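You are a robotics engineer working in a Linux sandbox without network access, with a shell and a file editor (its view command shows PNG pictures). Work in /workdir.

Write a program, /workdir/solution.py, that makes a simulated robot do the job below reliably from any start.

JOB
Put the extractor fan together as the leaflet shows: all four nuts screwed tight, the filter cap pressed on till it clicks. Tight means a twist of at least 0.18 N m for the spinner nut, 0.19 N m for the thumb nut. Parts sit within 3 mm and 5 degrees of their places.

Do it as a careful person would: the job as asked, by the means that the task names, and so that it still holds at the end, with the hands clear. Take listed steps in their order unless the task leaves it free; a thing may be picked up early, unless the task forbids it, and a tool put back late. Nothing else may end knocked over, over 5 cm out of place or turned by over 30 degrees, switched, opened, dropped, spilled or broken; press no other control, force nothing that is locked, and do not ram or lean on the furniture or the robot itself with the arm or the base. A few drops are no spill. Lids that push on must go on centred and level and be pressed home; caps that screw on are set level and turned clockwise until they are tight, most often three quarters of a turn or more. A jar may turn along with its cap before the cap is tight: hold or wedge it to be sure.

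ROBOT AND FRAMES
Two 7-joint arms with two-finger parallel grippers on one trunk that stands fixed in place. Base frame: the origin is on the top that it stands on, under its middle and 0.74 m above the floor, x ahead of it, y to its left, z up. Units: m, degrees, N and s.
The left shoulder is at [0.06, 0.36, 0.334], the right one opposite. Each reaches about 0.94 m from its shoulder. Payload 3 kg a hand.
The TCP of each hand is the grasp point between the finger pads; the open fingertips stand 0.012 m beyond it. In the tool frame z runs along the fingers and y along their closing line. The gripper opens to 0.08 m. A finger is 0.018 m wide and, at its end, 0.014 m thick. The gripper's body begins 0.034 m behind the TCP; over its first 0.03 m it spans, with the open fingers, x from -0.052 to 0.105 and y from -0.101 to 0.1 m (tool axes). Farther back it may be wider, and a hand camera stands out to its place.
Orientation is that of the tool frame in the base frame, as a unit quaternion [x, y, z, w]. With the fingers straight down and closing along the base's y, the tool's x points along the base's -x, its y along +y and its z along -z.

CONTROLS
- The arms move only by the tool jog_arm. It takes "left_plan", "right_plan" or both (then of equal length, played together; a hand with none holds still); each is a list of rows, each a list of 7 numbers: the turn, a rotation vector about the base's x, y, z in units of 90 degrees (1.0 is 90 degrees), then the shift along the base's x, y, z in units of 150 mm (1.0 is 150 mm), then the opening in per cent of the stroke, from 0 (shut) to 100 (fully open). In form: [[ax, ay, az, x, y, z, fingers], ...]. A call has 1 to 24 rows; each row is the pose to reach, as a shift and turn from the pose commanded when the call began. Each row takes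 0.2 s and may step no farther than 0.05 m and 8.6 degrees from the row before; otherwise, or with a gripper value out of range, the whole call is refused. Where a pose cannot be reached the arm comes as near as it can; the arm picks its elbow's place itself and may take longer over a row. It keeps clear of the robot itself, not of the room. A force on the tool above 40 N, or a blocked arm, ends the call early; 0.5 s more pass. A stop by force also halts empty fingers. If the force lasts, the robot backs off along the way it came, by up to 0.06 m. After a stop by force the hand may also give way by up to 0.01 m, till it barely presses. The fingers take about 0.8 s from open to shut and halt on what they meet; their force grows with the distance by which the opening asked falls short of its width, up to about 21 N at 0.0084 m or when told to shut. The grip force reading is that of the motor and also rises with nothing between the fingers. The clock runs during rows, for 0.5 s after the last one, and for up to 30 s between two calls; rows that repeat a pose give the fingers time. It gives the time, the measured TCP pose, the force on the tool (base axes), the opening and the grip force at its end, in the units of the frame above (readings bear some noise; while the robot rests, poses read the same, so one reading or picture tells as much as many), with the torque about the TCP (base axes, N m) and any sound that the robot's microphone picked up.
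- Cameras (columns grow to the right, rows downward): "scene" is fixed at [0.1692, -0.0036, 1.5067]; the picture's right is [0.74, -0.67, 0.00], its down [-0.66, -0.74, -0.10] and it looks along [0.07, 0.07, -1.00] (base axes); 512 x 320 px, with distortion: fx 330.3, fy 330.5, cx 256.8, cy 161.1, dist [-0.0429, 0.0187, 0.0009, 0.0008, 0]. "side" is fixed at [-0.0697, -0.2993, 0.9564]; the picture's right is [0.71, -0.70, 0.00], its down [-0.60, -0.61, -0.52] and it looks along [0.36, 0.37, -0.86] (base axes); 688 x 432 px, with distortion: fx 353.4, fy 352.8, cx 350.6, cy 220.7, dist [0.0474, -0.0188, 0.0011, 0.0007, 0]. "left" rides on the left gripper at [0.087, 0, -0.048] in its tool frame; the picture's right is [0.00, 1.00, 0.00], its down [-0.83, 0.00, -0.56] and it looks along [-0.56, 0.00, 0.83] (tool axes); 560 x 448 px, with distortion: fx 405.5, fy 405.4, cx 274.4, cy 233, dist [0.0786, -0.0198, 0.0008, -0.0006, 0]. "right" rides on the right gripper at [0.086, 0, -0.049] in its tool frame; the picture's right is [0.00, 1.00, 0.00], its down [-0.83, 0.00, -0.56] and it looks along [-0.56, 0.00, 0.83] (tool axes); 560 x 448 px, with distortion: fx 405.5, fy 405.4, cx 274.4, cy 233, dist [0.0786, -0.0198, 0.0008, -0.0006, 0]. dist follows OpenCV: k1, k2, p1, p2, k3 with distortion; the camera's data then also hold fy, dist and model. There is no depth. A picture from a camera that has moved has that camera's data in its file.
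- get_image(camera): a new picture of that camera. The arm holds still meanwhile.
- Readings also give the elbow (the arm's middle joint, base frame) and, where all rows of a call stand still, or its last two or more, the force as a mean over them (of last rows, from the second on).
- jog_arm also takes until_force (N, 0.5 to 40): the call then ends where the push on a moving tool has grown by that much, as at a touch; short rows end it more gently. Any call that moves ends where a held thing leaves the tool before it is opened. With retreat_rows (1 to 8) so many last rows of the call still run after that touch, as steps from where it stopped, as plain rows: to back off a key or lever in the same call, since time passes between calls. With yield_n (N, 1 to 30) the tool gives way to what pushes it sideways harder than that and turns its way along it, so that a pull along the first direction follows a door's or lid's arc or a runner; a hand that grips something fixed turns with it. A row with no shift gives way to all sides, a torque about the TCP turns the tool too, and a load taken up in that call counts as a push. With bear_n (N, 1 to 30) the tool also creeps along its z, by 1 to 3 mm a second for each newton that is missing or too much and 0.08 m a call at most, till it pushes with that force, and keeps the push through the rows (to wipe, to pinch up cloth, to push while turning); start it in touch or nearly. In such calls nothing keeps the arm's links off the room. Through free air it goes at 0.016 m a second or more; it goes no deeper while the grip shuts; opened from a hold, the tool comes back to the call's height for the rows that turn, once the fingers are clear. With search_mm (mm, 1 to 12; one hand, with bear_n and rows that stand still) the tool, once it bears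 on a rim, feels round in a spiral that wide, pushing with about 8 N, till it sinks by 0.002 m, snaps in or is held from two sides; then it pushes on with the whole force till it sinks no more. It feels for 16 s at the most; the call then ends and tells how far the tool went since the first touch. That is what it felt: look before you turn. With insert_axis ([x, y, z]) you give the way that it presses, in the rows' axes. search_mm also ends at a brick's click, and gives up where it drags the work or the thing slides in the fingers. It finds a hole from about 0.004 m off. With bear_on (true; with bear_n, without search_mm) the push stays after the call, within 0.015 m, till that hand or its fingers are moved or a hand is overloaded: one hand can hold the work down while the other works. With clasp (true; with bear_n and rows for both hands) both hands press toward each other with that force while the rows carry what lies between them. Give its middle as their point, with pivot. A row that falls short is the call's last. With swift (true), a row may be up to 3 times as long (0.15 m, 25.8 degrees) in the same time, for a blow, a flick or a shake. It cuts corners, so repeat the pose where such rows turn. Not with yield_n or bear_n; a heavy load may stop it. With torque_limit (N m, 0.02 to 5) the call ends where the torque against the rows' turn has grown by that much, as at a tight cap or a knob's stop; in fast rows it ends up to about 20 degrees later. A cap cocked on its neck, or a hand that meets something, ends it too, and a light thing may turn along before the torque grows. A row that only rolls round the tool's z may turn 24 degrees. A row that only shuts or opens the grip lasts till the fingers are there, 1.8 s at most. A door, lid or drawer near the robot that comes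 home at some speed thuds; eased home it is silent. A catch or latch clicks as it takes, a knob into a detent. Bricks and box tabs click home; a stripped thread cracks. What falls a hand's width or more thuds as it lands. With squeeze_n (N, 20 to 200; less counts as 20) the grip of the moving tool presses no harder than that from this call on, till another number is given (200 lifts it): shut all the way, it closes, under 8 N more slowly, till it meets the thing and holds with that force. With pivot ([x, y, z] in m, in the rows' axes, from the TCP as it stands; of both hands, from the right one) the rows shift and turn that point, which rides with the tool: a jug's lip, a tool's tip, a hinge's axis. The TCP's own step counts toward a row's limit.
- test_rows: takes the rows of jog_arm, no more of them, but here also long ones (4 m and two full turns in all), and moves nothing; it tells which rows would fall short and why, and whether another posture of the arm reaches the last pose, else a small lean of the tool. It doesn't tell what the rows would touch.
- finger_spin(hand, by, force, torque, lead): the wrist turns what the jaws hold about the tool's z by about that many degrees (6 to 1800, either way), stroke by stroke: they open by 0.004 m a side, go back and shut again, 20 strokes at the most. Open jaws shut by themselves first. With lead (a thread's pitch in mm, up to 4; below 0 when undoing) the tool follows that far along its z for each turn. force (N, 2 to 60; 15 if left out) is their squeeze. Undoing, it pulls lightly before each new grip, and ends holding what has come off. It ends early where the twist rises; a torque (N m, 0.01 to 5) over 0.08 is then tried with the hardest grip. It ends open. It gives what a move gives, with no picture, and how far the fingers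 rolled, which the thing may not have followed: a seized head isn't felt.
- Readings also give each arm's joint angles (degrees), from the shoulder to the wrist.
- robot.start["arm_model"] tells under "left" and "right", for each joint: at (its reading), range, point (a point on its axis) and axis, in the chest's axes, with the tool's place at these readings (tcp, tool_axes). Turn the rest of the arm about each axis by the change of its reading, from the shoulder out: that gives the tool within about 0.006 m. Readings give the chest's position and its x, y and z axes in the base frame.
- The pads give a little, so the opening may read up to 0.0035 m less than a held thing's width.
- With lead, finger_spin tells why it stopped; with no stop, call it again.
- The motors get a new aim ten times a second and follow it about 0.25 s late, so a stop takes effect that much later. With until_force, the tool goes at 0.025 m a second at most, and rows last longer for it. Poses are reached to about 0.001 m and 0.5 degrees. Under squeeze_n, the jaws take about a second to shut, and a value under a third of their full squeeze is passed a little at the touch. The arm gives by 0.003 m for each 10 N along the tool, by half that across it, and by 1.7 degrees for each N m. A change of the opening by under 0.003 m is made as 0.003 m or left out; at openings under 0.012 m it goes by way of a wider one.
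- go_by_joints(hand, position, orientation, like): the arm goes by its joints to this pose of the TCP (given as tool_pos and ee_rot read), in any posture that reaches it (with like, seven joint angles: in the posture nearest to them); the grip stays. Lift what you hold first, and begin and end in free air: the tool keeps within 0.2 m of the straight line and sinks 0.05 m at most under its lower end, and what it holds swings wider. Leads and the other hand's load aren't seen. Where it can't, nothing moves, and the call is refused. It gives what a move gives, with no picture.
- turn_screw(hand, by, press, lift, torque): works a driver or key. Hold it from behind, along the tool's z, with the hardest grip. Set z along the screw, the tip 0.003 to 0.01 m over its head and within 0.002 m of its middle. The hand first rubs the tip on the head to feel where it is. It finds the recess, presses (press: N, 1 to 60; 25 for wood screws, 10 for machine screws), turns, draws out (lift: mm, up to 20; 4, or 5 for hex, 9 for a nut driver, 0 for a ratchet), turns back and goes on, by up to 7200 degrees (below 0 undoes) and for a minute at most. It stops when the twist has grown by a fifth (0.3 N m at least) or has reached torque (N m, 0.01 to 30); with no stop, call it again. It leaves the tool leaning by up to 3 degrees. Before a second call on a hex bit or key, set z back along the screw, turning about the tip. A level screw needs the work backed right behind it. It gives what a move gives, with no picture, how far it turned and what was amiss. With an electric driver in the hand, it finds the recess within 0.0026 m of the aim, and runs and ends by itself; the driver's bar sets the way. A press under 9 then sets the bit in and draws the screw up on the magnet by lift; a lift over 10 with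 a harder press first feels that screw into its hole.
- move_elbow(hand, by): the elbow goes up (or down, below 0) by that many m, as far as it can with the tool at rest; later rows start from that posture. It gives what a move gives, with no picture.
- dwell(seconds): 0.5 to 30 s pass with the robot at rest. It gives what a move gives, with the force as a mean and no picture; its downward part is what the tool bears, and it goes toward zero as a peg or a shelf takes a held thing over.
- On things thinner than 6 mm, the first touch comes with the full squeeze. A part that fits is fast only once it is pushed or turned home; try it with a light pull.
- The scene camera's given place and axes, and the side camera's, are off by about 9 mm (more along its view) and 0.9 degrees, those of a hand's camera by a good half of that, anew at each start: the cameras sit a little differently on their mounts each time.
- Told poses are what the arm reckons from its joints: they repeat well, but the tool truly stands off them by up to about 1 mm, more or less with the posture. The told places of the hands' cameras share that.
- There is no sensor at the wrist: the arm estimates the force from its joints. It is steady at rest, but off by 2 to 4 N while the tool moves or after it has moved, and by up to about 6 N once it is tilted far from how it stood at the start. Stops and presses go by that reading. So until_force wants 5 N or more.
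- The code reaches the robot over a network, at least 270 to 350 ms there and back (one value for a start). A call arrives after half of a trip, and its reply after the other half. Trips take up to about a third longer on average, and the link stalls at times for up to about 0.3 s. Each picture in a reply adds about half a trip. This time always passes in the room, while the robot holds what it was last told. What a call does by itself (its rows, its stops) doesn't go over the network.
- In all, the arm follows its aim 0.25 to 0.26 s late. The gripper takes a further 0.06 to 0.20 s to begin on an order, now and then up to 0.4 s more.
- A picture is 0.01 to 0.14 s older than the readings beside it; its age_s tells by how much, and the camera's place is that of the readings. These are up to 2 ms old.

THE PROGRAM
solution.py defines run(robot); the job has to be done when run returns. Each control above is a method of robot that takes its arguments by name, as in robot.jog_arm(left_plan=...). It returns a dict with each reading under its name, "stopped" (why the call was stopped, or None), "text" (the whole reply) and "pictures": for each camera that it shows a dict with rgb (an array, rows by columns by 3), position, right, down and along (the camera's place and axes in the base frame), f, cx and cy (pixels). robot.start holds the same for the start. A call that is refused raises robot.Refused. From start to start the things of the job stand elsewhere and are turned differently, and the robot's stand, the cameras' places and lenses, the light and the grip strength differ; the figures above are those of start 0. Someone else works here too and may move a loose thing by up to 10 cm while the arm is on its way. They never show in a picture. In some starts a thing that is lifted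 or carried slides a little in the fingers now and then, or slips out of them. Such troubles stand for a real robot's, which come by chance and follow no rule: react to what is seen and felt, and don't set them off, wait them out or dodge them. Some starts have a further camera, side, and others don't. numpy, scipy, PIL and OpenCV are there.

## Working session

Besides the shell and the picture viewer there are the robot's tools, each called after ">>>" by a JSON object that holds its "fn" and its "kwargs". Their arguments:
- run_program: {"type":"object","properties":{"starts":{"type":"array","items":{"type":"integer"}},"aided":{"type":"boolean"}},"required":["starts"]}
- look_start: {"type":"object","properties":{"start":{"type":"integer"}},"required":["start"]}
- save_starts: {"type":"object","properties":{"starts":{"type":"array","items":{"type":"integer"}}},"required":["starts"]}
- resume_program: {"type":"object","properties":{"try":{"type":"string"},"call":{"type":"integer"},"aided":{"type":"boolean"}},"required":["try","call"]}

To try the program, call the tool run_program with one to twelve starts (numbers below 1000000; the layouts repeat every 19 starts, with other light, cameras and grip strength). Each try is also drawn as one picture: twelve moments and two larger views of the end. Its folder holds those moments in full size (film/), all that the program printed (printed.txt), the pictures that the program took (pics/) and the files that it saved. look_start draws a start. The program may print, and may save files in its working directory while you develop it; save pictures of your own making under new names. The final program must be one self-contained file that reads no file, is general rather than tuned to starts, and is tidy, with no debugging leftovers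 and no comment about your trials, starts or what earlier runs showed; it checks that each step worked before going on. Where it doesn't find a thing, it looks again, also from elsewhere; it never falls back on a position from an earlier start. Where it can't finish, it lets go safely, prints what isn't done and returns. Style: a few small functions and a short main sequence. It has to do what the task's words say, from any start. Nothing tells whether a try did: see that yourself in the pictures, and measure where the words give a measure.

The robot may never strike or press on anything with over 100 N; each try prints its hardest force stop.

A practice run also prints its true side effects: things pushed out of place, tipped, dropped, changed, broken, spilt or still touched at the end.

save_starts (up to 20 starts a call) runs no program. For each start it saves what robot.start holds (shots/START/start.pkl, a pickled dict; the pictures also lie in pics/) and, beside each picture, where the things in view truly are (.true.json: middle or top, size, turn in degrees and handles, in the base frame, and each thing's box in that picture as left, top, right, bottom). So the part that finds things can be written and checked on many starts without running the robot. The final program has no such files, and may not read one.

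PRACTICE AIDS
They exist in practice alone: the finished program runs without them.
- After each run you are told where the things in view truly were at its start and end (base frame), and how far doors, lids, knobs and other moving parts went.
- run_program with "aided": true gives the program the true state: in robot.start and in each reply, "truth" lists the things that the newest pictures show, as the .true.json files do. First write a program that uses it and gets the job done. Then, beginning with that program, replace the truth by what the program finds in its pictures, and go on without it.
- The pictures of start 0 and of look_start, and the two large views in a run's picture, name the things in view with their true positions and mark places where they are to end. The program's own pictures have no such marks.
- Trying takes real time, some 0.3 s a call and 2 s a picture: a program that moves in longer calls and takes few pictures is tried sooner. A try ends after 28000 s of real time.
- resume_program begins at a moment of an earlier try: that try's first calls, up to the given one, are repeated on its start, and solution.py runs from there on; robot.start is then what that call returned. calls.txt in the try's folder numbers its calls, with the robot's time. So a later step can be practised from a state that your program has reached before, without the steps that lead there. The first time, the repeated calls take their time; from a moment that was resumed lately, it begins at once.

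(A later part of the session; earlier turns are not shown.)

```bash
cd /workdir; cat src/d_room.py src/e_arm.py
```

```text
# ---------------------------------------------------------------- the room

def disc(radius):
    size = round(radius / CELL)
    return (np.hypot(*np.mgrid[-size:size + 1, -size:size + 1]) <= size + 0.3).astype(np.uint8)


def distance_to(xy):
    return np.linalg.norm(TABLE - xy, axis=2)


def cells_of(points):
    cells = np.rint((points[..., :2] - TABLE[0, 0]) / CELL).astype(int)
    return tuple(np.moveaxis(np.clip(cells, 0, np.subtract(TABLE.shape[:2], 1)), -1, 0))


def headroom(points, heights):
    return points[..., 2] - heights[cells_of(points)]


class Room:
    """How high all but the fan's parts may stand. What no picture shows as plain wood is taken: by a
    leaflet that slopes up at the far side, by a wall if it runs all along the top, or else by clutter."""

    def __init__(self, views, parts):
        known = np.any([distance_to(part.xy) < 1.15 * part.radius + 0.012 for part in parts], axis=0)
        free = known.copy()
        for view in views:
            tint, light, clear = view.from_above(0)
            edges = np.uint8((cv2.morphologyEx(light, cv2.MORPH_GRADIENT, disc(0.003)) > 0.23) & ~known)
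            blobs = cv2.morphologyEx(cv2.morphologyEx(edges, cv2.MORPH_CLOSE, disc(0.014)), cv2.MORPH_OPEN, disc(0.008))
            free |= (np.abs(tint) < 0.3) & (blobs == 0) & (clear > 0.99)
        taken = cv2.morphologyEx(np.uint8(~free), cv2.MORPH_OPEN, disc(0.004))
        taken = cv2.morphologyEx(taken, cv2.MORPH_CLOSE, disc(0.02))
        far, y = TABLE[..., 0] > 0.48, TABLE[0, :, 1]
        self.fixed = taken * np.where(far, np.minimum(1.4 * CELL * np.cumsum(taken * far, axis=0), 0.28), 0.11)
        self.wall = y[(taken.mean(0) > 0.9) & (y > 0.4)].min(initial=y[-1])

    def heights(self, things, margin, target=None):
        """A table map of the room's and the things' heights, grown sideways by margin.
        Of the target, which the fingers are to go round, only what stands off its axis counts."""
        heights = np.zeros(TABLE.shape[:2], np.float32)
        tubes = [(thing.to_base([tube.x, tube.y, tube.top]), tube.outer) for thing in things
                 for tube in thing.tubes if thing is not target or tube.x or tube.y]
        for middle, outer in sorted(tubes, key=lambda tube: tube[0][2]):
            cv2.circle(heights, cells_of(middle)[::-1], round(outer / CELL), middle[2], -1)
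        return cv2.dilate(np.maximum(heights, self.fixed, dtype=np.float32), disc(margin))

    def space(self, things):
        """A table map of the distance to the nearest thing of any kind."""
        return ndimage.distance_transform_edt(self.heights(things, 0) == 0) * CELL


# ---------------------------------------------------------------- the arms

def attitude(pose):
    """The tool's rotation: fingers down, the camera toward the pose's heading and raised by its pitch."""
    return Rotation.from_euler("ZXY", [pose[3], 180, pose[4]], degrees=True)


def raised(pose, by):
    return pose + [0, 0, by, 0, 0]


def opening_for(thing):
    return min(thing.kind.width + 0.018, 0.08)


def hand_points(opening):
    """Points on the outside of the fingers, the gripper's body, the camera and the wrist, in the tool's frame."""
    across = np.linspace(-.102, .102, 18)
    return np.array([(x, side * (opening / 2 + y), z) for side in (-1, 1) for x in (-.009, .009)
                     for y, z in ((.004, .012), (.014, .012), (.028, -.015))]
                    + [(x, y, -.034) for x in np.linspace(-.035, .035, 7) for y in across]
                    + [(x, y, -.06) for x in (-.052, .052) for y in across]
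                    + [(x, y, -.034) for x in np.linspace(.047, .107, 6) for y in np.linspace(-.03, .03, 6)]
                    + [(*polar(.06, angle), z) for angle in np.arange(12) * np.pi / 6 for z in (-.12, -.2, -.3)])


class Arm:
    """One arm with its gripper and camera. A pose is x, y, z, heading and pitch."""

    def __init__(self, robot, side):
        self.robot, self.side = robot, side
        sign = 1 if side == "left" else -1
        self.base = np.array([0.06, 0.36 * sign])
        self.mid_roll = -47 * sign
        self.read(robot.start)
        self.camera = Camera(robot.start["pictures"][side], self.pose[:3], self.rotation)
        self.asked = self.opening
        self.held = None

    def read(self, reply):
        self.reply = reply
        self.opening = reply[self.side + "_opening"]
        self.rotation = Rotation.from_quat(reply[self.side + "_ee_rot"])
        x, y, z = self.rotation.apply([1, 0, 0])
        self.pose = np.r_[reply[self.side + "_tool_pos"], np.degrees([np.arctan2(y, x), np.arcsin(z)])]

    def at(self, radius, azimuth, z, roll, pitch):
        """The pose at this distance and bearing from the arm's base. At roll 0 the camera looks outward."""
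        return np.r_[self.base + polar(radius, np.radians(azimuth)), z, azimuth + 180 + roll, pitch]

    def bearings(self, pose):
        """The numbers with which `at` gives this pose."""
        x, y = pose[:2] - self.base
        azimuth = np.degrees(np.arctan2(y, x))
        roll = (pose[3] - azimuth - self.mid_roll) % 360 - 180 + self.mid_roll
        return np.array([np.hypot(x, y), azimuth, pose[2], roll, pose[4]])

    def path(self, stops, step=0.04, turn=8):
        """Poses at most one step apart that sweep round the base from the present pose to each stop in turn."""
        poses, start = [], self.bearings(self.pose)
        for end in map(self.bearings, stops):
            out, azimuth, up, roll, pitch = end - start
            length = np.linalg.norm([out, np.radians(azimuth) * max(start[0], end[0]), up])
            count = int(max(length / step, np.hypot(azimuth + roll, pitch) / turn)) + 1
            poses += poses[-1:] + [self.at(*point) for point in np.linspace(start, end, count + 1)[1:]]
            start = end
        return poses

    def rows(self, poses):
        return [np.r_[(attitude(pose) * self.rotation.inv()).as_rotvec() / (np.pi / 2),
                      (pose[:3] - self.pose[:3]) / 0.15] for pose in poses]

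    def plan_of(self, rows):
        return {self.side + "_plan": [[*map(float, row), min(float(self.asked) / 0.0008, 100)] for row in rows]}

    def jog(self, rows, **options):
        self.read(self.robot.jog_arm(**self.plan_of(rows), **options))
        if self.held and self.opening < self.held.kind.width / 2:
            lost, self.held = self.held, None
            raise Mishap(f"the {lost.name} slipped out of the fingers")

    def reaches(self, stops):
        rows = self.rows(self.path(stops, step=0.15, turn=30))
        return "every row is in reach" in self.robot.test_rows(**self.plan_of(rows[-24:]))["text"]

    def go(self, *stops, step=0.04):
        """Moves through free air."""
        poses = self.path(stops, step)
        for chunk in (poses[first:first + 24] for first in range(0, len(poses), 24)):
            self.jog(self.rows(chunk))
            if self.reply["stopped"] or np.linalg.norm(self.pose[:3] - chunk[-1][:3]) > 0.008:
                raise Mishap(f"the {self.side} arm did not get through: {self.reply['stopped']}")

    def settle(self, pose):
        for _ in range(3):
            self.go(pose)
            if np.linalg.norm(self.pose[:2] - pose[:2]) < 0.0003:
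                return

    def straighten(self):
        """Brings an elbow that has drifted to one side back over the line from the base to the hand."""
        joints = self.reply[self.side + "_joint angles"]
        if abs(joints[2]) > 25:
            _, azimuth, _, roll, _ = self.bearings(self.pose) * -np.sign(self.base[1])
            self.read(self.robot.go_by_joints(hand=self.side, position=self.pose[:3].tolist(),
                                              orientation=self.rotation.as_quat().tolist(),
                                              like=[azimuth, 10, 0, joints[3], 0, joints[5], -roll]))

    def lower(self, z):
        """Goes slowly down toward height z; tells whether something stopped the hand."""
        self.jog(self.rows(self.path([raised(self.pose, z - self.pose[2])], step=0.005)), until_force=8)
        return bool(self.reply["stopped"])

    def stay(self, **options):
        self.jog(np.zeros((2, 6)), **options)

    def grip(self, opening):
        self.asked = opening
        self.jog(np.zeros((1, 6)))

    def stroke(self, opening, degrees, rise=0.0):
        """Sets the fingers, then turns the hand about its upright axis."""
        self.asked = opening
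        self.jog(np.linspace(0, [0, 0, degrees / 90, 0, 0, rise / 0.15], int(abs(degrees) / 23.5) + 2))

    def look(self):
        return View(self.camera, self.robot.get_image(camera=self.side)["pictures"][self.side], self.opening)

    def hold(self, thing):
        """Notes how the thing lies in the hand."""
        self.held = thing
        self.offset = self.rotation.inv().apply(thing.pose[:3] - self.pose[:3])
        self.twist = np.degrees(thing.pose[5]) - self.pose[3]

    def carried(self, pose):
        """The held thing as it stands with the hand in this pose."""
        foot = pose[:3] + attitude(pose).apply(self.offset)
        return Thing(self.held.name, [*foot, 0, 0, np.radians(pose[3] + self.twist)])

    def aim(self, thing, pose):
        """The pose, turned about like the given one, in which the held thing stands where this one does."""
        pose = pose.copy()
        if thing.keyed and thing.pose[2] > 0:
            pose[3] += (np.degrees(thing.pose[5]) - self.twist - pose[3] + 60) % 120 - 60
        pose[:3] = thing.pose[:3] - attitude(pose).apply(self.offset)
        return pose

    def outline(self, pose):
        """Points on the outside of the hand and of what it holds."""
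        points = pose[:3] + attitude(pose).apply(hand_points(max(self.asked, self.opening)))
        if self.held:
            rings = polar(np.linspace(0, self.held.radius, 9)[:, None], np.arange(48) * np.pi / 24).reshape(-1, 2)
            points = np.vstack([points, self.carried(pose).to_base(lift(rings, 0))])
        return points
```

```bash
cd /workdir; cat src/f_job.py; cat dev/log.py; cat dev/off.py dev/geo2.py dev/t11.py
```

```text
# ---------------------------------------------------------------- the job

# Where each arm looks at the table from, as (distance, bearing, height, roll, pitch); it waits at the last.
LOOKOUTS = {"left": [(.48, 15, .42, 0, 25), (.50, -22, .42, 0, 25), (.38, -35, .45, 0, 34), (.34, 22, .48, 0, 34)],
            "right": [(.42, 55, .45, 0, 34), (.52, 42, .42, 0, 25), (.48, 15, .42, 0, 25), (.36, -5, .48, 0, 34)]}
ON_TABLE = [.003, .003, 0, 0, 0, .03]
THREAD, LEAD, TORQUE = 0.006, 0.001, 0.22


class Job:
    """What is known of the table, and the moves that are made on it."""

    def __init__(self, robot):
        self.robot = robot
        self.arms = [Arm(robot, side) for side in LOOKOUTS]
        self.wanted = [name for name, kind in KINDS.items() for _ in range(kind.count)]
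        self.fan, self.loose, self.room = None, [], None

    def things(self):
        """All parts that stand on the table."""
        return [thing for thing in [self.fan, *self.loose] if all(thing is not arm.held for arm in self.arms)]

    def reach(self, arm, near, far):
        return np.abs(distance_to(arm.base) - (near + far) / 2) < (far - near) / 2

    # ---- looking

    def look_round(self):
        """Pictures of the whole table from both hands."""
        views = []
        for arm in self.arms:
            self.park(arm)
        for arm in self.arms:
            arm.asked = 0.08
            for lookout in LOOKOUTS[arm.side]:
                arm.go(arm.at(*lookout))
                views.append(arm.look())
            arm.camera.wood = np.median([np.percentile(view.tint[:320], 35) for view in views[-4:]])
        return views

    def calibrate_cameras(self):
        """Turns each hand round over some small parts to learn how its camera sits; gives the views of the table."""
        views = self.look_round()
        marks = identify(views, [name for name in self.wanted if "nut" in name or name in ("impeller", "sleeve")])
        in_sight = sum(np.exp(-((distance_to(mark.xy) - 0.06) / 0.04) ** 2) for mark in marks)
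        shared = np.all([self.reach(arm, 0.34, 0.60) for arm in self.arms], axis=0) & (TABLE[..., 0] < 0.43)
        spot = TABLE.reshape(-1, 2)[np.argmax(in_sight * shared + shared)]
        for arm in self.arms:
            radius, azimuth, *_ = arm.bearings(np.r_[spot, 0, 0, 0])
            own = [view for view in views if view.camera is arm.camera]
            arm.go(arm.at(radius, azimuth, 0.25, arm.mid_roll - 135, 0))
            for roll in range(-135, 136, 54):
                arm.go(arm.at(radius, azimuth, 0.135, arm.mid_roll + roll, 0))
                arm.straighten()
                own.append(arm.look())
            self.park(arm)
            calibrate(arm.camera, own, marks)
        return views

    def survey(self):
        """Finds the fan, the parts that are still to go on it and all that is in the way."""
        views = self.look_round() if self.room else self.calibrate_cameras()
        found = identify(views, self.wanted)
        housings = [thing for thing in found if thing.name == "housing"]
        if not housings:
            raise Mishap("the housing is not in sight")
        self.fan = self.fan or housings[0]
        self.fan.move_to(housings[0])
        self.loose = [thing for thing in found if thing.name != "housing"]
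        self.room = Room(views, found)

    def locate(self, thing, views, blockers=()):
        """Measures where the thing stands, even if it has been moved; tells whether it is in sight."""
        others = [other for other in self.things() if other is not thing]
        if refine(thing, views, ON_TABLE, blockers) < 0.45:
            for _, guess in sightings(views[-1:], thing.name):
                moved = deepcopy(thing)
                moved.move_to(guess)
                if apart(moved, others, -0.02) and \
                        refine(moved, views, ON_TABLE, blockers) > support(thing, views, blockers) + 0.05:
                    thing.pose = moved.pose
        return support(thing, views[-1:], blockers) > 0.2

    # ---- moving

    def park(self, arm):
        waiting = arm.at(*LOOKOUTS[arm.side][-1])
        if np.linalg.norm(arm.pose[:3] - waiting[:3]) > 0.02:
            above = raised(arm.pose, max(0.30 - arm.pose[2], 0))
            inward = arm.at(*arm.bearings(above) - [0, 20 * (self.room and above[1] > self.room.wall - 0.2 or 0), 0, 0, 0])
            arm.go(above, inward, waiting)
            arm.straighten()

    def make_way(self, arm):
        for other in self.arms:
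            if other is not arm:
                self.park(other)

    def travel(self, arm, goal):
        """Moves the hand up, across and down to the goal, over all that is in the way and clear of the wall."""
        self.make_way(arm)
        heights = self.room.heights(self.things(), 0.008)
        for swing in (0, 20, 40):
            stops = [arm.at(*arm.bearings(pose) - [0, by, 0, 0, 0])
                     for pose, by in ((arm.pose, 0), (arm.pose, swing), (goal, swing), (goal, 0))]
            poses = arm.path(stops, step=0.01, turn=4)
            points = np.array([arm.outline(raised(pose, -pose[2])) for pose in poses])
            if points[..., 1].max() < self.room.wall - 0.005:
                level = 0.025 - headroom(points, heights).min()
                stops = [raised(stop, max(level - stop[2], 0)) for stop in stops]
                return arm.go(*(stops if swing else stops[::3]), goal, step=0.025 if arm.held else 0.04)
        raise Mishap("the wall is in the way")

    def plan(self, thing, arms, pitches=(0, 15, 25, 35), headings=range(0, 360, 10)):
        """The best arm and pose in which a hand stands at the thing's grip, clear of all else."""
        maps = [self.room.heights(self.things(), margin, thing) for margin in (0.006, 0.016, 0.03)]
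        hand, options = hand_points(opening_for(thing)), []
        for arm, pitch, heading in product(arms, pitches, headings):
            pose = np.r_[thing.xy, thing.pose[2] + thing.kind.grip + 0.003 * (pitch > 5), heading, pitch]
            radius, _, _, roll, _ = arm.bearings(pose)
            wrist = radius + 0.207 * np.sin(np.radians(pitch)) * np.cos(np.radians(roll))
            points = pose[:3] + attitude(pose).apply(hand)
            near = [np.mean(headroom(points, heights) < 0.0015) for heights in maps]
            if (near[0] == 0 and points[:, 1].max() < self.room.wall - 0.015 and 0.29 < wrist < 0.79
                    and abs(roll - arm.mid_roll) < 130 and (pitch < 5 or abs(roll) < 55)):
                strain = pitch / 15 + abs(roll - arm.mid_roll) / 300 + 8 * max(abs(wrist - 0.53) - 0.17, 0)
                options.append((10 * sum(near) + strain + 0.2 * (arm.pose[2] > 0.4), arm, pose))
        options.sort(key=lambda option: option[0])
        for _, arm, pose in options[:4] + options[4::5]:
            self.make_way(arm)
            if arm.reaches([raised(pose, 0.1), pose]):
                return arm, pose
        raise Mishap(f"no hand gets at the {thing.name}")

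    # ---- handling parts

    def approach(self, thing):
        """Brings an open hand just over the thing and measures its place; follows it if it has been moved."""
        for _ in range(4):
            arm, pose = self.plan(thing, self.arms)
            arm.asked, views = opening_for(thing), []
            self.travel(arm, raised(pose, 0.10))
            for lower in (0.04, 0.02):
                views.append(arm.look())
                if not self.locate(thing, views, [other for other in self.things() if other is not thing]):
                    raise Mishap(f"the {thing.name} is not where it was")
                if np.linalg.norm(thing.xy - pose[:2]) > 0.008:
                    break
                pose[:2] = thing.xy
                arm.go(raised(pose, lower))
            else:
                return arm, pose
        raise Mishap(f"the {thing.name} does not keep its place")

    def take(self, thing):
        """Grips the thing and lifts it a little; gives the arm that holds it."""
        arm, pose = self.approach(thing)
        arm.lower(pose[2])
        if arm.pose[2] > pose[2] + 0.004:
            raise Mishap(f"the fingers met something above the {thing.name}")
        arm.settle(pose)
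        thing.pose[:2] += self.centring(arm, thing)
        arm.grip(0)
        if not -0.005 < arm.opening - thing.kind.width < 0.003:
            arm.grip(opening_for(thing))
            raise Mishap(f"the fingers did not close on the {thing.name}")
        arm.hold(thing)
        arm.go(raised(pose, 0.025), step=0.01)
        return arm

    @staticmethod
    def centring(arm, thing):
        """How far the closing fingers push the thing."""
        closing = arm.rotation.apply([0, 1, 0])[:2]
        return closing * (closing @ (arm.pose[:2] - thing.xy))

    def let_go(self, arm):
        thing, arm.held = arm.held, None
        arm.grip(opening_for(thing))
        arm.go(raised(arm.pose, 0.07))
        arm.straighten()

    def put_down(self, arm, spots):
        """Stands the held thing on the first of these spots that the hand gets at."""
        for spot in spots:
            there = Thing(arm.held.name, spot)
            with suppress(Mishap):
                _, pose = self.plan(there, [arm], pitches=[round(arm.pose[4] / 5) * 5])
                break
        else:
            raise Mishap(f"there is no room to put the {arm.held.name} down")
        pose = arm.aim(there, pose)
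        self.travel(arm, raised(pose, 0.02))
        arm.lower(pose[2] - 0.001)
        arm.held.pose[[0, 1, 5]] = arm.carried(arm.pose).pose[[0, 1, 5]]
        self.let_go(arm)

    def free_spots(self, arm):
        """Places for the held thing where an upright hand can take it again, away from the fan, the best first."""
        thing = arm.held
        space = self.room.space(self.things()) - thing.radius
        good = ((space > 0.015) & (distance_to(self.bench) > self.fan.radius + max(thing.radius + 0.025, 0.07))
                & self.reach(arm, 0.33 - arm.pose[4] / 300, 0.72) & np.any([self.reach(one, 0.33, 0.72) for one in self.arms], axis=0))
        cost = distance_to(arm.pose[:2]) - 5 * np.minimum(space, 0.06)
        return TABLE[good][np.argsort(cost[good])][::100][:12]

    def shift(self, thing):
        arm = self.take(thing)
        self.put_down(arm, self.free_spots(arm))

    def in_the_way(self, part):
        """A table map of where the fan would stand too near to this part."""
        return distance_to(part.xy) < self.fan.radius + max(part.radius + 0.015, 0.06)

    def set_up(self):
        """Clears a place that both hands reach all round, and stands the housing there."""
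        good = np.all([self.reach(arm, 0.41, 0.66) for arm in self.arms], axis=0)
        good &= (self.room.space([]) > 0.13) & (self.room.heights([], 0.2) < 0.115)
        if not good.any():
            raise Mishap("there is no room to work in")
        crowd = sum(cv2.dilate(np.uint8(self.in_the_way(part)), disc(0.004)) for part in self.loose)
        cost = crowd - ndimage.distance_transform_edt(good) / 100
        self.bench = TABLE[good][np.argmin(cost[good])].astype(float)
        for part in self.loose:
            if self.in_the_way(part)[cells_of(self.bench)]:
                self.shift(part)
        if np.linalg.norm(self.fan.xy - self.bench) > 0.01:
            self.put_down(self.take(self.fan), [self.bench])

    def over_seat(self, arm, name, place):
        """Brings the hand over the part's seat and measures the fan from there; gives the seat and the hand's pose."""
        for _ in range(3):
            seat = self.fan.seat_for(name, place)
            keyed = seat.keyed and arm.held
            headings = np.degrees(seat.pose[5]) - arm.twist + [0, 120, 240] if keyed else range(0, 360, 10)
            _, pose = self.plan(seat, [arm], [0], headings)
            pose, views = raised(pose, seat.kind.pin - seat.kind.seat), []
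            self.travel(arm, raised(pose, 0.08))
            for height in (0.08, 0.035):
                arm.go(raised(pose, height))
                views.append(arm.look())
                if not self.locate(self.fan, views, [arm.carried(arm.pose)] if arm.held else []):
                    raise Mishap("the fan is not where it was")
                seat = self.fan.seat_for(name, place)
                if np.linalg.norm(seat.xy - pose[:2]) > 0.008:
                    break
            else:
                return seat, pose
        raise Mishap("the fan does not keep its place")

    def slip_on(self, arm, seat, pose):
        """Lowers the held part over its pin till it rests, feeling for the pin if it stands on the tip."""
        pose = arm.aim(seat, pose)
        rest = pose[2] + THREAD * ("nut" in seat.name)
        arm.settle(raised(pose, seat.kind.pin - seat.kind.seat + 0.004))
        for _ in range(3):
            if not arm.lower(rest - 0.006):
                raise Mishap(f"the {seat.name} found nothing to rest on")
            if arm.pose[2] < rest + 0.003:
                return
            arm.stay(bear_n=7, search_mm=4)
        raise Mishap(f"the {seat.name} does not go on")

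    def bring(self, name, place):
        """Fetches a loose part of that name and sets it on its pin; gives the arm that did it."""
        parts = [part for part in self.loose if part.name == name]
        if not parts:
            raise Mishap(f"no {name} is in sight")
        part = min(parts, key=lambda one: np.linalg.norm(one.xy - self.fan.xy))
        if self.plan(part, self.arms)[1][4] > 0:
            self.shift(part)
        arm = self.take(part)
        self.slip_on(arm, *self.over_seat(arm, name, place))
        if name == "cap":
            arm.stay(bear_n=18)
        self.loose.remove(part)
        self.let_go(arm)
        return arm

    def inspect(self, arm, name, place):
        """How far above its seat a picture shows such a part on its pin; None if it shows none there."""
        views = [arm.look()]
        self.locate(self.fan, views, [self.fan.seat_for(name, place)])
        seat = self.fan.seat_for(name, place)
        guesses = [Thing(name, seat.pose + [0, 0, rise, 0, 0, 0])
                   for rise in np.arange(0, seat.kind.pin - seat.kind.seat + 0.002, 0.003)]
        scores = [refine(guess, views, [.0002, .0002, .003, 0, 0, .003], [self.fan], reach=4) for guess in guesses]
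        return guesses[np.argmax(scores)].pose[2] - seat.pose[2] if max(scores) > 0.25 else None

    def screw(self, arm, seat, rise):
        """Runs the nut down in long strokes and tightens it by the torque."""
        radius, azimuth, *_ = arm.bearings(np.r_[seat.xy, 0, 0, 0])
        rise, loose, advance = np.clip(rise, 0, THREAD), seat.kind.width + 0.011, LEAD * 276 / 360
        pose = arm.at(radius, azimuth, seat.pose[2] + rise + seat.kind.grip - 0.001, arm.mid_roll + 138, 0)
        arm.go(raised(pose, 0.04))
        arm.straighten()
        arm.settle(pose)
        for _ in range(min(round((rise - 0.0008) / advance), 7)):
            arm.stroke(0, -276, -advance)
            arm.stroke(loose, 276)
        arm.stroke(loose, -130)
        arm.stroke(0, 45)
        for _ in range(3):
            arm.read(self.robot.finger_spin(hand=arm.side, by=400, lead=1000 * LEAD, torque=TORQUE))
            if tight := "rose to the torque" in (arm.reply["stopped"] or ""):
                break
        arm.held = seat
        self.let_go(arm)
        if not tight:
            raise Mishap(f"the {seat.name} does not get tight")

    def fit(self, name, place, again):
        """Puts one part in its place on the fan and makes it fast. An earlier attempt may have got part way."""
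        rise = None
        if again:
            arm = min(self.arms, key=lambda one: abs(np.linalg.norm(one.base - self.fan.seat_for(name, place).xy) - 0.5))
            arm.asked = 0.08
            self.over_seat(arm, name, place)
            rise = self.inspect(arm, name, place)
        if rise is None:
            arm = self.bring(name, place)
            rise = self.inspect(arm, name, place)
        if rise is not None and "nut" in name:
            self.screw(arm, self.fan.seat_for(name, place), rise)
            rise = self.inspect(arm, name, place)
        if rise is None or rise > 0.0025:
            raise Mishap(f"the {name} is not seen in its place")
        self.fan.take_in(self.fan.seat_for(name, place))
        self.wanted.remove(name)

    def free_hands(self):
        """Puts down whatever a hand holds."""
        for arm in self.arms:
            if arm.held:
                arm.go(raised(arm.pose, 0.05))
                self.put_down(arm, self.free_spots(arm))


def attempt(job, step):
    """Does the step; after a mishap it frees the hands, looks at the table afresh and tries again."""
    for count in range(5):
        try:
            if count:
                job.free_hands()
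                job.survey()
            return step(count > 0)
        except (Mishap, job.robot.Refused) as trouble:
            print("Trying again:", trouble)
    raise Mishap("five attempts failed")


def run(robot):
    job = Job(robot)
    try:
        attempt(job, lambda again: again or job.survey())
        attempt(job, lambda again: job.set_up())
        for name, kind in list(KINDS.items())[1:]:
            for place in range(kind.count):
                attempt(job, partial(job.fit, name, place))
    finally:
        for arm in job.arms:
            job.park(arm)


# ======== development logging
import json as _json, time as _time, traceback as _tb, pickle as _pk
np.set_printoptions(precision=4, suppress=True, linewidth=200)
_N={'fan housing':'housing','impeller':'impeller','rubber sleeve':'sleeve','fan grille':'grille','grease filter':'filter','spinner nut':'spinner nut','thumb nut':'thumb nut','filter cap':'cap'}
_S={'t':0,'truth':[],'n':0,'job':None}
_LOG=open('log.txt','w')
def _log(*a): print(f"{_S['n']:4d} {_S['t']:6.1f}",*a,file=_LOG,flush=True)
def _true(thing):
    c=[t for t in _S['truth'] if _N.get(t['name'])==thing.name]
    if not c: return ' (no truth)'
    t=min(c,key=lambda t:np.linalg.norm(np.array(t['centre'])-thing.pose[:3])); p=np.array(t['centre'],float); a=np.radians(t['yaw']+90)
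    if thing.name=='grille': p[:2]-=polar(0.0095,a)
    return f" err {((thing.xy-p[:2])*1000).round(1)} dz {(p[2]-t['size'][2]/2-thing.pose[2])*1000:.1f} tilt {t['tilt']}"+(f" yaw {(np.degrees(thing.pose[5]-a)+60)%120-60:.1f}" if thing.keyed else '')
class _Spy:
    def __init__(s,r): s.r=r; s.start=r.start; s.Refused=r.Refused
    def __getattr__(s,k):
        def f(**kw):
            _S['n']+=1
            rep=getattr(s.r,k)(**kw); _S['t']=rep.get('t',_S['t'])
            if k=='get_image': _S['truth']=rep.get('truth',[])
            elif k=='test_rows':
                if 'every row is in reach' not in rep['text']: _log('   test:',rep['text'][:200].replace('\n',' '))
            else:
                side=kw.get('hand') or ('left' if 'left_plan' in kw else 'right')
                ex=[l.split('; the commanded')[0][:120] for l in rep['text'].split('\n') if not l.startswith(('left','right','chest','t:','stops so','hardest'))]
                o={a:b for a,b in kw.items() if 'plan' not in a and a!='hand'}
                _log('  ' if ex or o else '  .',side[0],k[:4],o or '',np.array(rep[side+'_tool_pos']),'w',rep[side+'_opening'],'F',rep[side+'_ft_force'],'q',np.round(rep[side+'_joint angles']).astype(int),ex or '')
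            return rep
        return f
def _wrap(cls,name,after):
    old=getattr(cls,name)
    def new(self,*a,**k):
        r=old(self,*a,**k); after(self,r,*a,**k); return r
    setattr(cls,name,new)
_views=[]
def _look(s,v):
    v.n=_S['n']; _S['v']=v; j=_S['job']
    _views.append(dict(n=v.n,side=s.side,opening=s.opening,pose=s.pose,error=s.camera.error,wood=s.camera.wood,tcp=s.camera.tcp,tool=s.camera.tool.as_quat(),truth=_S['truth'],held=s.held and (s.held.name,s.carried(s.pose).pose),fan=j.fan and (j.fan.pose.copy(),[tuple(t) for t in j.fan.tubes]),loose=[(t.name,t.pose.copy()) for t in j.loose]))
    _pk.dump(_views,open('views.pkl','wb'))
    if s.held: _log('HELD',s.held.name,_true(s.carried(s.pose)))
_wrap(Arm,'look',_look)
_wrap(Job,'__init__',lambda s,r,robot:_S.update(job=s))
_wrap(Job,'locate',lambda s,r,t,views,bl=():_log('LOC',t.name,t.pose[[0,1,5]],f'sup {support(t,views[-1:],bl):.2f} n {len(views[-1].match(t,1.5,bl)[0])}',_true(t)))
_wrap(Job,'plan',lambda s,r,t,*a,**k:_log('PLAN',t.name,r[0].side,r[0].bearings(r[1]).round(3)))
_wrap(Job,'survey',lambda s,r:_log('SURVEY',[(t.name,t.xy.round(3).tolist()) for t in s.things()],'wall',s.room.wall,[a.camera.error for a in s.arms]))
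_wrap(Job,'set_up',lambda s,r:_log('SETUP',s.bench))
_wrap(Job,'fit',lambda s,r,name,place,again:_log('DONE',name,place,_true(s.fan.seat_for(name,place))))
_wrap(Job,'inspect',lambda s,r,arm,name,place:_log('INSPECT',name,r and round(r*1000,1),round(support(Thing(name,s.fan.seat_for(name,place).pose+[0,0,r or 0,0,0,0]),[_S['v']],[s.fan]),2),_true(s.fan.seat_for(name,place))))
_wrap(Mishap,'__init__',lambda s,r,*a:_log('MISHAP',*a))
_run=run
def run(robot):
    t0=_time.time()
    try: _run(_Spy(robot))
    except Exception:
        _log(_tb.format_exc()); print(_tb.format_exc()[-100:])
    _log('END real',round(_time.time()-t0),'cpu',round(_time.process_time()))
import sys,json,glob,os,pickle
sys.path.insert(0,'/workdir/dev')
for f in sorted(glob.glob('/workdir/src/*.py')): exec(compile(open(f).read(),f,'exec'))
from mont import mont
from lay import things as _th
np.set_printoptions(precision=4,suppress=True,linewidth=170)
NAME={'fan housing':'housing','impeller':'impeller','rubber sleeve':'sleeve','fan grille':'grille','grease filter':'filter','spinner nut':'spinner nut','thumb nut':'thumb nut','filter cap':'cap'}
def true_things(start):
    os.chdir('/workdir'); out=[]
    for t in _th(start%19):
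        if t['name'] in NAME:
            n=NAME[t['name']]; c=np.array(t['centre'][:2]); a=np.radians(t['yaw']+90)
            if n=='grille': c=c-polar(0.0095,a)
            out.append(Thing(n,[*c,0,0,0,a]))
    return out
class Cam:
    def __init__(s):
        A=Rotation.from_matrix(np.array([[0,1,0],[-.829,0,-.559],[-.559,0,.829]]).T); s.tool=A.inv(); s.tcp=A.inv().apply([-0.087,0,0.048]); s.error=np.zeros(6); s.wood=-0.55
def load(f,cam,opening=0.08):
    j=json.load(open(f[:-4]+'.json')); j['rgb']=cv2.imread(f)[...,::-1].copy(); j['position']=np.array(j['position']); v=View(cam,j,opening); v.name=f; return v
def views_of(d,cams=None):
    cams=cams or {'left':Cam(),'right':Cam()}
    return [load(f,cams[f[:-4].split('_')[-1]]) for f in sorted(glob.glob(d+'/pics/*.png')) if '/000_' not in f and f[:-4].split('_')[-1] in cams],cams
def draw(v,things,s=1,blockers=(),crop=None):
    im=cv2.resize(np.ascontiguousarray(v.shot['rgb'][...,::-1]),None,fx=s,fy=s,interpolation=cv2.INTER_CUBIC)
    for t in things:
        l,n,o,w=v.match(t,1.5,blockers)
        if len(l):
            for u,k,oo in zip(v.project(t.to_base(l)),w,o): cv2.circle(im,tuple(int(q) for q in np.round(((u+.5)*s-.5)*16)),10 if s<3 else 20,(0,255,0) if k>.3 and abs(oo)<1 else (0,0,255),-1,cv2.LINE_AA,4)
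    if crop:
        t=things[0]; u=v.project(t.to_base([0,0,t.edged[0][5]*.7]))*s; h=crop*s//2
        im=cv2.getRectSubPix(im,(2*h,2*h),(float(round(u[0]))+.5,float(round(u[1]))+.5))
    return im
def logged(d):
    "views of a logged run by call number"
    out={}
    F=[f for f in sorted(glob.glob(d+'/pics/*.png'),key=lambda f:int(os.path.basename(f).split('_')[0])) if '/000_' not in f]
    E=pickle.load(open(d+'/views.pkl','rb'))
    for e,f in zip(E,F[-len(E):]):
        c=Cam(); c.error,c.wood,c.tcp,c.tool=e['error'],e['wood'],e['tcp'],Rotation.from_quat(e['tool'])
        v=load(f,c,e['opening']); v.e=e; out[e['n']]=v
    last={v.e['side']:v.camera for v in out.values()}
    for v in out.values(): v.camera=last[v.e['side']]
    return out
def fan_of(v):
    t=Thing('housing',v.e['fan'][0]); t.tubes=[Tube(*u) for u in v.e['fan'][1]]; return t
def held_of(v): return [Thing(*v.e['held'])] if v.e['held'] else []
exec(open('/workdir/dev/off.py').read())
def fitgeo(name,cases,free,slack=[.003,.003,.0004,.003,.003,.02],iters=3,edged=None):
    "cases: (views, pose, blockers, bulk); free: list of (tube, field) with tube -1 for the spokes"
    K=KINDS[name]; G=[list(t) for t in (edged or K.edged)]+[list(K.spokes)]
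    def mk(p,g,bulk):
        t=Thing(name,p); t.edged=spread(g[:-1]); t.kind=K._replace(spokes=tuple(g[-1]))
        t.tubes=t.edged+(spread(K.bulk) if bulk is None else bulk)
        return t
    poses=[c[1].copy() for c in cases]
    for it in range(iters):
        for k,c in enumerate(cases):
            p=poses[k].copy(); p[2:5]=c[1][2:5]; t=mk(p,G,c[3]); refine(t,c[0],slack,c[2],reach=3); poses[k]=t.pose
        for (i,j) in free:
            d=np.linspace(-1,1,7)*(0.0012 if it==0 else 0.0004); sc=[]
            for x in d:
                e=[list(t) for t in G]; e[i][j]+=x; sc.append(np.mean([support(mk(p,e,c[3]),c[0],c[2],reach=2) for p,c in zip(poses,cases)]))
            k=int(np.argmax(sc)); x=d[k]
            if 0<k<6: x+=(sc[k-1]-sc[k+1])/2/(sc[k-1]+sc[k+1]-2*sc[k])*(d[1]-d[0])
            G[i][j]+=x
        print(name,round(max(sc),3),[np.round(g,4).tolist() for g in G],'mean z',np.mean([p[2]-c[1][2] for p,c in zip(poses,cases)]).round(5),flush=True)
    return G,poses
exec(open('/workdir/dev/geo2.py').read())
A=logged('runs/017_start38'); B=logged('runs/017_start40'); D=logged('runs/017_start41')
C=[([V[a],V[b]],V[b].e['fan'][0],(),None) for V,a,b in ((A,66,68),(A,86,88),(B,50,52))]
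fitgeo('housing',C,[(0,1),(0,2),(0,3),(0,4),(0,5),(1,2),(1,3),(1,4),(1,5),(2,2),(2,4),(3,2),(3,4),(4,2),(4,4),(-1,1),(-1,4)],iters=2)
def near(v,name):
    P=[p for n,p in v.e['loose'] if n==name]; return min(P,key=lambda p:np.linalg.norm(p[:2]-v.tcp[:2]))
fitgeo('impeller',[([A[91],A[93]],near(A[93],'impeller'),(),None)],[(0,1),(0,2),(0,3),(0,4),(0,5)],edged=[(0,.0035,.02,.012,.026,.0005)],slack=[.003,.003,0,0,0,0])
fitgeo('spinner nut',[([A[121],A[123]],near(A[123],'spinner nut'),(),None)],[(0,2),(0,3),(0,4),(1,2),(1,4)],slack=[.003,.003,0,0,0,0])
ims=[]
for v,n in ((A[93],'impeller'),(A[123],'spinner nut'),(A[180],'sleeve'),(A[51],'thumb nut')):
    t=Thing(n,near(v,n)); refine(t,[v],ON_TABLE); ims.append(draw(v,[t],3,crop=170))
mont(ims,'tmp/a.png',4,0.9)
```

```bash
cd /workdir; for s in 42 43 44 45; do echo == $s; grep -E "HELD|INSPECT|DONE|MISHAP|SETUP" runs/019_start$s/log.txt | cut -c1-120 | awk '{k=$3 $4 $5; if ($3=="HELD" && k==prev) next; prev=k; print}' | sed 's/  */ /g' | grep -v DONE; done
```

```text
== 42
 98 228.4 SETUP [0.374 0.088]
 115 249.7 HELD impeller err [ 1.6 -0. ] dz 0.2 tilt 0
 123 260.2 INSPECT impeller 0.7 0.33 err [1.1 0.3] dz -0.0 tilt 0
 140 284.5 HELD spinner nut err [0.6 0.7] dz -0.1 tilt 0
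 149 296.1 INSPECT spinner nut 5.5 0.33 err [-0.5 0.4] dz 6.0 tilt 0
 172 405.3 INSPECT spinner nut -0.3 0.45 err [-1. 0.6] dz -0.0 tilt 0
 191 435.6 HELD sleeve err [-0.4 1.1] dz -1.9 tilt 0
 202 454.3 INSPECT sleeve -1.4 0.51 err [-0. 0.3] dz -0.0 tilt 0
 233 496.8 HELD sleeve err [0.2 1.5] dz -0.9 tilt 0
 242 514.9 INSPECT sleeve -0.4 0.4 err [-0.8 0.3] dz -0.0 tilt 0
 258 539.2 HELD sleeve err [0.8 1.9] dz 0.2 tilt 0
 270 562.7 INSPECT sleeve None 0.06 err [3. 0.] dz -0.0 tilt 0
 270 562.7 MISHAP the sleeve is not seen in its place
 295 625.5 INSPECT sleeve 1.1 0.73 err [-0.4 -0.2] dz -0.0 tilt 0
 309 664.7 MISHAP the grille slipped out of the fingers
 333 722.5 INSPECT grille None 0.05 err [ 135.7 -565.7] dz -66.0 tilt 0 yaw -27.0
 350 767.9 HELD grille err [0.4 0.5] dz -3.0 tilt 1 yaw -0.3
 363 796.8 INSPECT grille 0.8 0.22 err [-2.4 0.1] dz -0.0 tilt 0 yaw 3.2
 382 828.3 HELD thumb nut err [-0.8 0.5] dz -0.1 tilt 0
 391 839.2 INSPECT thumb nut 5.5 0.36 err [-0.2 1.6] dz 6.0 tilt 0
 415 945.6 INSPECT thumb nut -0.1 0.41 err [0. 1.4] dz -0.0 tilt 0
 432 968.7 HELD thumb nut err [-0.7 0.6] dz -0.3 tilt 1
 441 979.1 INSPECT thumb nut 3.4 0.14 err [0.7 4.1] dz 6.0 tilt 0
 457 1105.8 MISHAP the thumb nut does not get tight
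 483 1161.5 INSPECT thumb nut None 0.08 err [-3.8 -6.3] dz -0.0 tilt 0
 500 1184.2 HELD thumb nut err [-0.1 1.1] dz -0.2 tilt 0
 511 1246.1 MISHAP the thumb nut does not go on
 542 1314.5 INSPECT thumb nut None 0.08 err [-3.6 -5.4] dz -0.0 tilt 0
 556 1335.6 MISHAP the thumb nut slipped out of the fingers
 582 1392.6 INSPECT thumb nut None 0.11 err [-3.7 -5.3] dz -0.0 tilt 0
 599 1418.2 HELD thumb nut err [ 0.1 -0.5] dz -0.0 tilt 1
 610 1479.6 MISHAP the thumb nut does not go on
 641 1547.9 INSPECT thumb nut None 0.08 err [-3.6 -5.3] dz -0.0 tilt 0
 658 1572.7 HELD thumb nut err [ 0.4 -0.4] dz -1.2 tilt 1
 668 1633.7 MISHAP the thumb nut does not go on
 668 1633.7 MISHAP five attempts failed
== 43
 102 227.4 SETUP [0.354 0.022]
 121 259.2 HELD impeller err [-0.2 -2.9] dz 0.4 tilt 0
 130 272.2 INSPECT impeller 0.1 0.46 err [-0.6 -2.4] dz 0.0 tilt 0
 148 302.2 HELD spinner nut err [-0.2 -1.1] dz 0.8 tilt 1
 159 320.3 INSPECT spinner nut 5.1 0.45 err [-0. -0.4] dz 6.0 tilt 0
 182 429.5 INSPECT spinner nut -0.3 0.51 err [-0.3 0.2] dz -0.0 tilt 0
 199 455.5 HELD sleeve err [0.4 2.1] dz 1.4 tilt 1
 211 477.6 INSPECT sleeve -0.4 0.31 err [-0.9 -0.1] dz -0.0 tilt 0
 226 499.4 HELD sleeve err [-0.6 0.1] dz 0.8 tilt 0
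 237 518.3 INSPECT sleeve -1.1 0.6 err [-0.3 -0.5] dz -0.0 tilt 0
 255 552.4 HELD sleeve err [-0.2 0.1] dz 1.3 tilt 0
 262 561.8 INSPECT sleeve -1.1 0.63 err [-0.2 -1. ] dz -0.0 tilt 0
 280 593.6 HELD grille err [-0.8 -0.7] dz 0.1 tilt 1 yaw -0.3
 289 604.2 INSPECT grille 0.9 0.23 err [-0.7 0.8] dz -0.0 tilt 0 yaw 0.3
 304 624.8 HELD thumb nut err [-0.6 0.4] dz 1.1 tilt 0
 313 635.2 INSPECT thumb nut 5.6 0.47 err [ 0.3 -0.3] dz 6.0 tilt 0
 337 743.2 INSPECT thumb nut -0.0 0.48 err [0.1 0. ] dz -0.0 tilt 0
 356 775.3 HELD thumb nut err [ 0.9 -1.2] dz -0.3 tilt 1
 365 791.4 INSPECT thumb nut 3.8 0.46 err [1.3 0.3] dz 6.0 tilt 0
 385 921.3 INSPECT thumb nut None 0.11 err [0.6 1.9] dz -0.0 tilt 0
 385 921.3 MISHAP the thumb nut is not seen in its place
 410 977.6 INSPECT thumb nut -1.2 0.43 err [ 0.2 -0.3] dz -0.0 tilt 0
 420 1007.8 INSPECT thumb nut -0.0 0.48 err [ 0.4 -0.6] dz -0.0 tilt 0
 438 1039.4 HELD thumb nut err [ 0.2 -0.4] dz -0.2 tilt 0
 446 1049.7 INSPECT thumb nut 5.6 0.48 err [ 0.5 -0.4] dz 6.0 tilt 0
 467 1152.8 INSPECT thumb nut 0.5 0.49 err [ 1.1 -1.1] dz -0.0 tilt 0
 486 1185.8 HELD filter err [-0.9 0.4] dz 0.4 tilt 0
 494 1196.5 INSPECT filter 3.4 0.27 err [-1.1 0.2] dz -0.0 tilt 0
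 494 1196.5 MISHAP the filter is not seen in its place
 518 1250.2 INSPECT filter 3.7 0.29 err [-0.2 -1.7] dz -0.0 tilt 0
 518 1250.2 MISHAP the filter is not seen in its place
 542 1306.2 INSPECT filter 3.8 0.26 err [-0.3 -2.4] dz -0.0 tilt 0
 542 1306.2 MISHAP the filter is not seen in its place
 566 1361.6 INSPECT filter 3.7 0.3 err [ 0. -2.] dz -0.0 tilt 0
 566 1361.6 MISHAP the filter is not seen in its place
 590 1417.4 INSPECT filter 3.8 0.32 err [ 0.2 -2.1] dz -0.0 tilt 0
 590 1417.4 MISHAP the filter is not seen in its place
 590 1417.4 MISHAP five attempts failed
== 44
 56 160.9 MISHAP the thumb nut is not where it was
 128 319.5 SETUP [ 0.372 -0.054]
 145 342.3 HELD impeller err [-0.4 -2.4] dz 0.1 tilt 1
 154 355.1 INSPECT impeller 0.3 0.34 err [ 0.5 -2.4] dz -0.0 tilt 0
 170 377.4 HELD spinner nut err [ 0.1 -0.5] dz -0.0 tilt 0
 180 393.2 INSPECT spinner nut 5.2 0.33 err [0.7 0.4] dz 6.0 tilt 0
 203 499.2 INSPECT spinner nut -0.2 0.27 err [0.9 0.3] dz -0.0 tilt 0
 218 521.3 HELD sleeve err [-0.5 -0.4] dz 0.7 tilt 0
 227 537.0 INSPECT sleeve -1.5 0.48 err [1.2 0.6] dz -0.0 tilt 0
 244 560.3 HELD sleeve err [-0.2 1.1] dz 0.9 tilt 1
 254 577.4 INSPECT sleeve -1.4 0.56 err [1.5 1.2] dz -0.0 tilt 0
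 271 608.6 HELD sleeve err [-0.5 0.8] dz 0.8 tilt 0
 281 622.8 INSPECT sleeve -0.3 0.61 err [-0.1 1. ] dz -0.0 tilt 0
 300 674.8 HELD grille err [-0.8 -0.2] dz -0.1 tilt 0 yaw -0.2
 309 685.9 INSPECT grille 0.7 0.36 err [-0. 0.5] dz -0.0 tilt 0 yaw 0.1
 324 707.5 HELD thumb nut err [-0.5 0.5] dz 0.7 tilt 0
 335 725.2 INSPECT thumb nut 3.9 0.53 err [-0.1 -0.8] dz 6.0 tilt 0
 356 858.7 INSPECT thumb nut 0.2 0.38 err [-0.4 0.4] dz -0.0 tilt 0
 380 888.3 HELD thumb nut err [-0.3 1.5] dz 0.1 tilt 1
 389 899.1 INSPECT thumb nut 7.0 0.33 err [-0.9 0.9] dz 6.0 tilt 0
 412 995.9 INSPECT thumb nut -0.2 0.51 err [-1.1 0.5] dz -0.0 tilt 0
 429 1019.5 HELD thumb nut err [-0.1 0.7] dz 0.6 tilt 0
 439 1032.2 INSPECT thumb nut 5.7 0.41 err [-0.6 1. ] dz 6.0 tilt 0
 464 1190.0 INSPECT thumb nut -1.2 0.48 err [0.5 0.3] dz -0.0 tilt 0
 481 1217.5 HELD filter err [-0.6 -0.3] dz -0.1 tilt 0
 490 1230.1 INSPECT filter 3.1 0.26 err [-0.7 -0.9] dz -0.0 tilt 0
 490 1230.1 MISHAP the filter is not seen in its place
 515 1286.1 INSPECT filter 3.0 0.28 err [-0.4 -0.9] dz -0.0 tilt 0
 515 1286.1 MISHAP the filter is not seen in its place
 540 1344.9 INSPECT filter 2.8 0.25 err [-0.7 -0.9] dz -0.0 tilt 0
 540 1344.9 MISHAP the filter is not seen in its place
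 565 1405.0 INSPECT filter 2.9 0.24 err [-0.7 -1. ] dz -0.0 tilt 0
 565 1405.0 MISHAP the filter is not seen in its place
 590 1467.5 INSPECT filter 3.1 0.26 err [-0.7 -0.8] dz -0.0 tilt 0
 590 1467.5 MISHAP the filter is not seen in its place
 590 1467.5 MISHAP five attempts failed
== 45
 76 191.3 SETUP [0.338 0.008]
 95 220.6 HELD impeller err [-1.9 0.3] dz -0.1 tilt 0
 105 233.4 INSPECT impeller -0.7 0.36 err [-2.2 -0.3] dz -0.0 tilt 0
 120 252.8 HELD spinner nut err [0.3 0.4] dz -0.5 tilt 0
 131 270.3 INSPECT spinner nut 4.7 0.37 err [-0.4 -0.9] dz 6.0 tilt 0
 153 397.1 INSPECT spinner nut -1.6 0.32 err [-1.3 -0.1] dz 0.0 tilt 0
 170 419.9 HELD sleeve err [-0.7 0.2] dz 0.7 tilt 0
 181 439.9 INSPECT sleeve -0.5 0.7 err [-1. -0.3] dz 0.0 tilt 0
 198 461.8 HELD sleeve err [-1. -0.4] dz 0.6 tilt 0
 209 484.6 INSPECT sleeve 0.1 0.55 err [-0.7 0.2] dz 0.0 tilt 0
 227 510.0 HELD sleeve err [-0.7 1.1] dz 0.9 tilt 1
 236 529.3 INSPECT sleeve -1.4 0.7 err [-1.6 -0.4] dz 0.0 tilt 0
 269 580.0 HELD grille err [-0.6 -0. ] dz 0.6 tilt 0 yaw 0.3
 276 588.4 INSPECT grille -0.1 0.3 err [-0.3 0.2] dz 0.0 tilt 0 yaw -0.7
 293 610.4 HELD thumb nut err [-0.2 0. ] dz 0.2 tilt 0
 302 620.1 INSPECT thumb nut 2.7 0.23 err [-2.2 -2.3] dz 6.0 tilt 0
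 318 747.1 MISHAP the thumb nut does not get tight
 343 798.5 INSPECT thumb nut 0.7 0.43 err [0.5 1.7] dz 1.0 tilt 0
 354 860.4 INSPECT thumb nut 0.1 0.4 err [0.4 1.2] dz 0.0 tilt 0
 354 860.4 MISHAP no hand gets at the thumb nut
 378 911.9 INSPECT thumb nut None 0.02 err [-92. 122.8] dz 0.0 tilt 0
 393 933.5 HELD thumb nut err [-0.5 0.4] dz -0.6 tilt 0
 404 949.1 INSPECT thumb nut 5.5 0.42 err [0.5 0.7] dz 6.0 tilt 0
 427 1054.0 INSPECT thumb nut -0.1 0.47 err [-0.2 0.7] dz 0.0 tilt 0
 442 1075.5 HELD thumb nut err [0. 0.4] dz 0.3 tilt 1
 450 1084.4 INSPECT thumb nut 3.7 0.35 err [-1. 1.8] dz 6.0 tilt 0
 469 1218.5 INSPECT thumb nut 0.3 0.46 err [0.1 0. ] dz 0.0 tilt 0
 487 1253.2 HELD filter err [-0.8 0. ] dz -0.1 tilt 0
 495 1264.3 INSPECT filter 2.3 0.51 err [-0.8 -0.7] dz 0.0 tilt 0
 501 1272.2 MISHAP the cap is not where it was
 525 1319.7 INSPECT cap -0.8 0.19 err [-199.5 -427. ] dz -87.5 tilt 0
```

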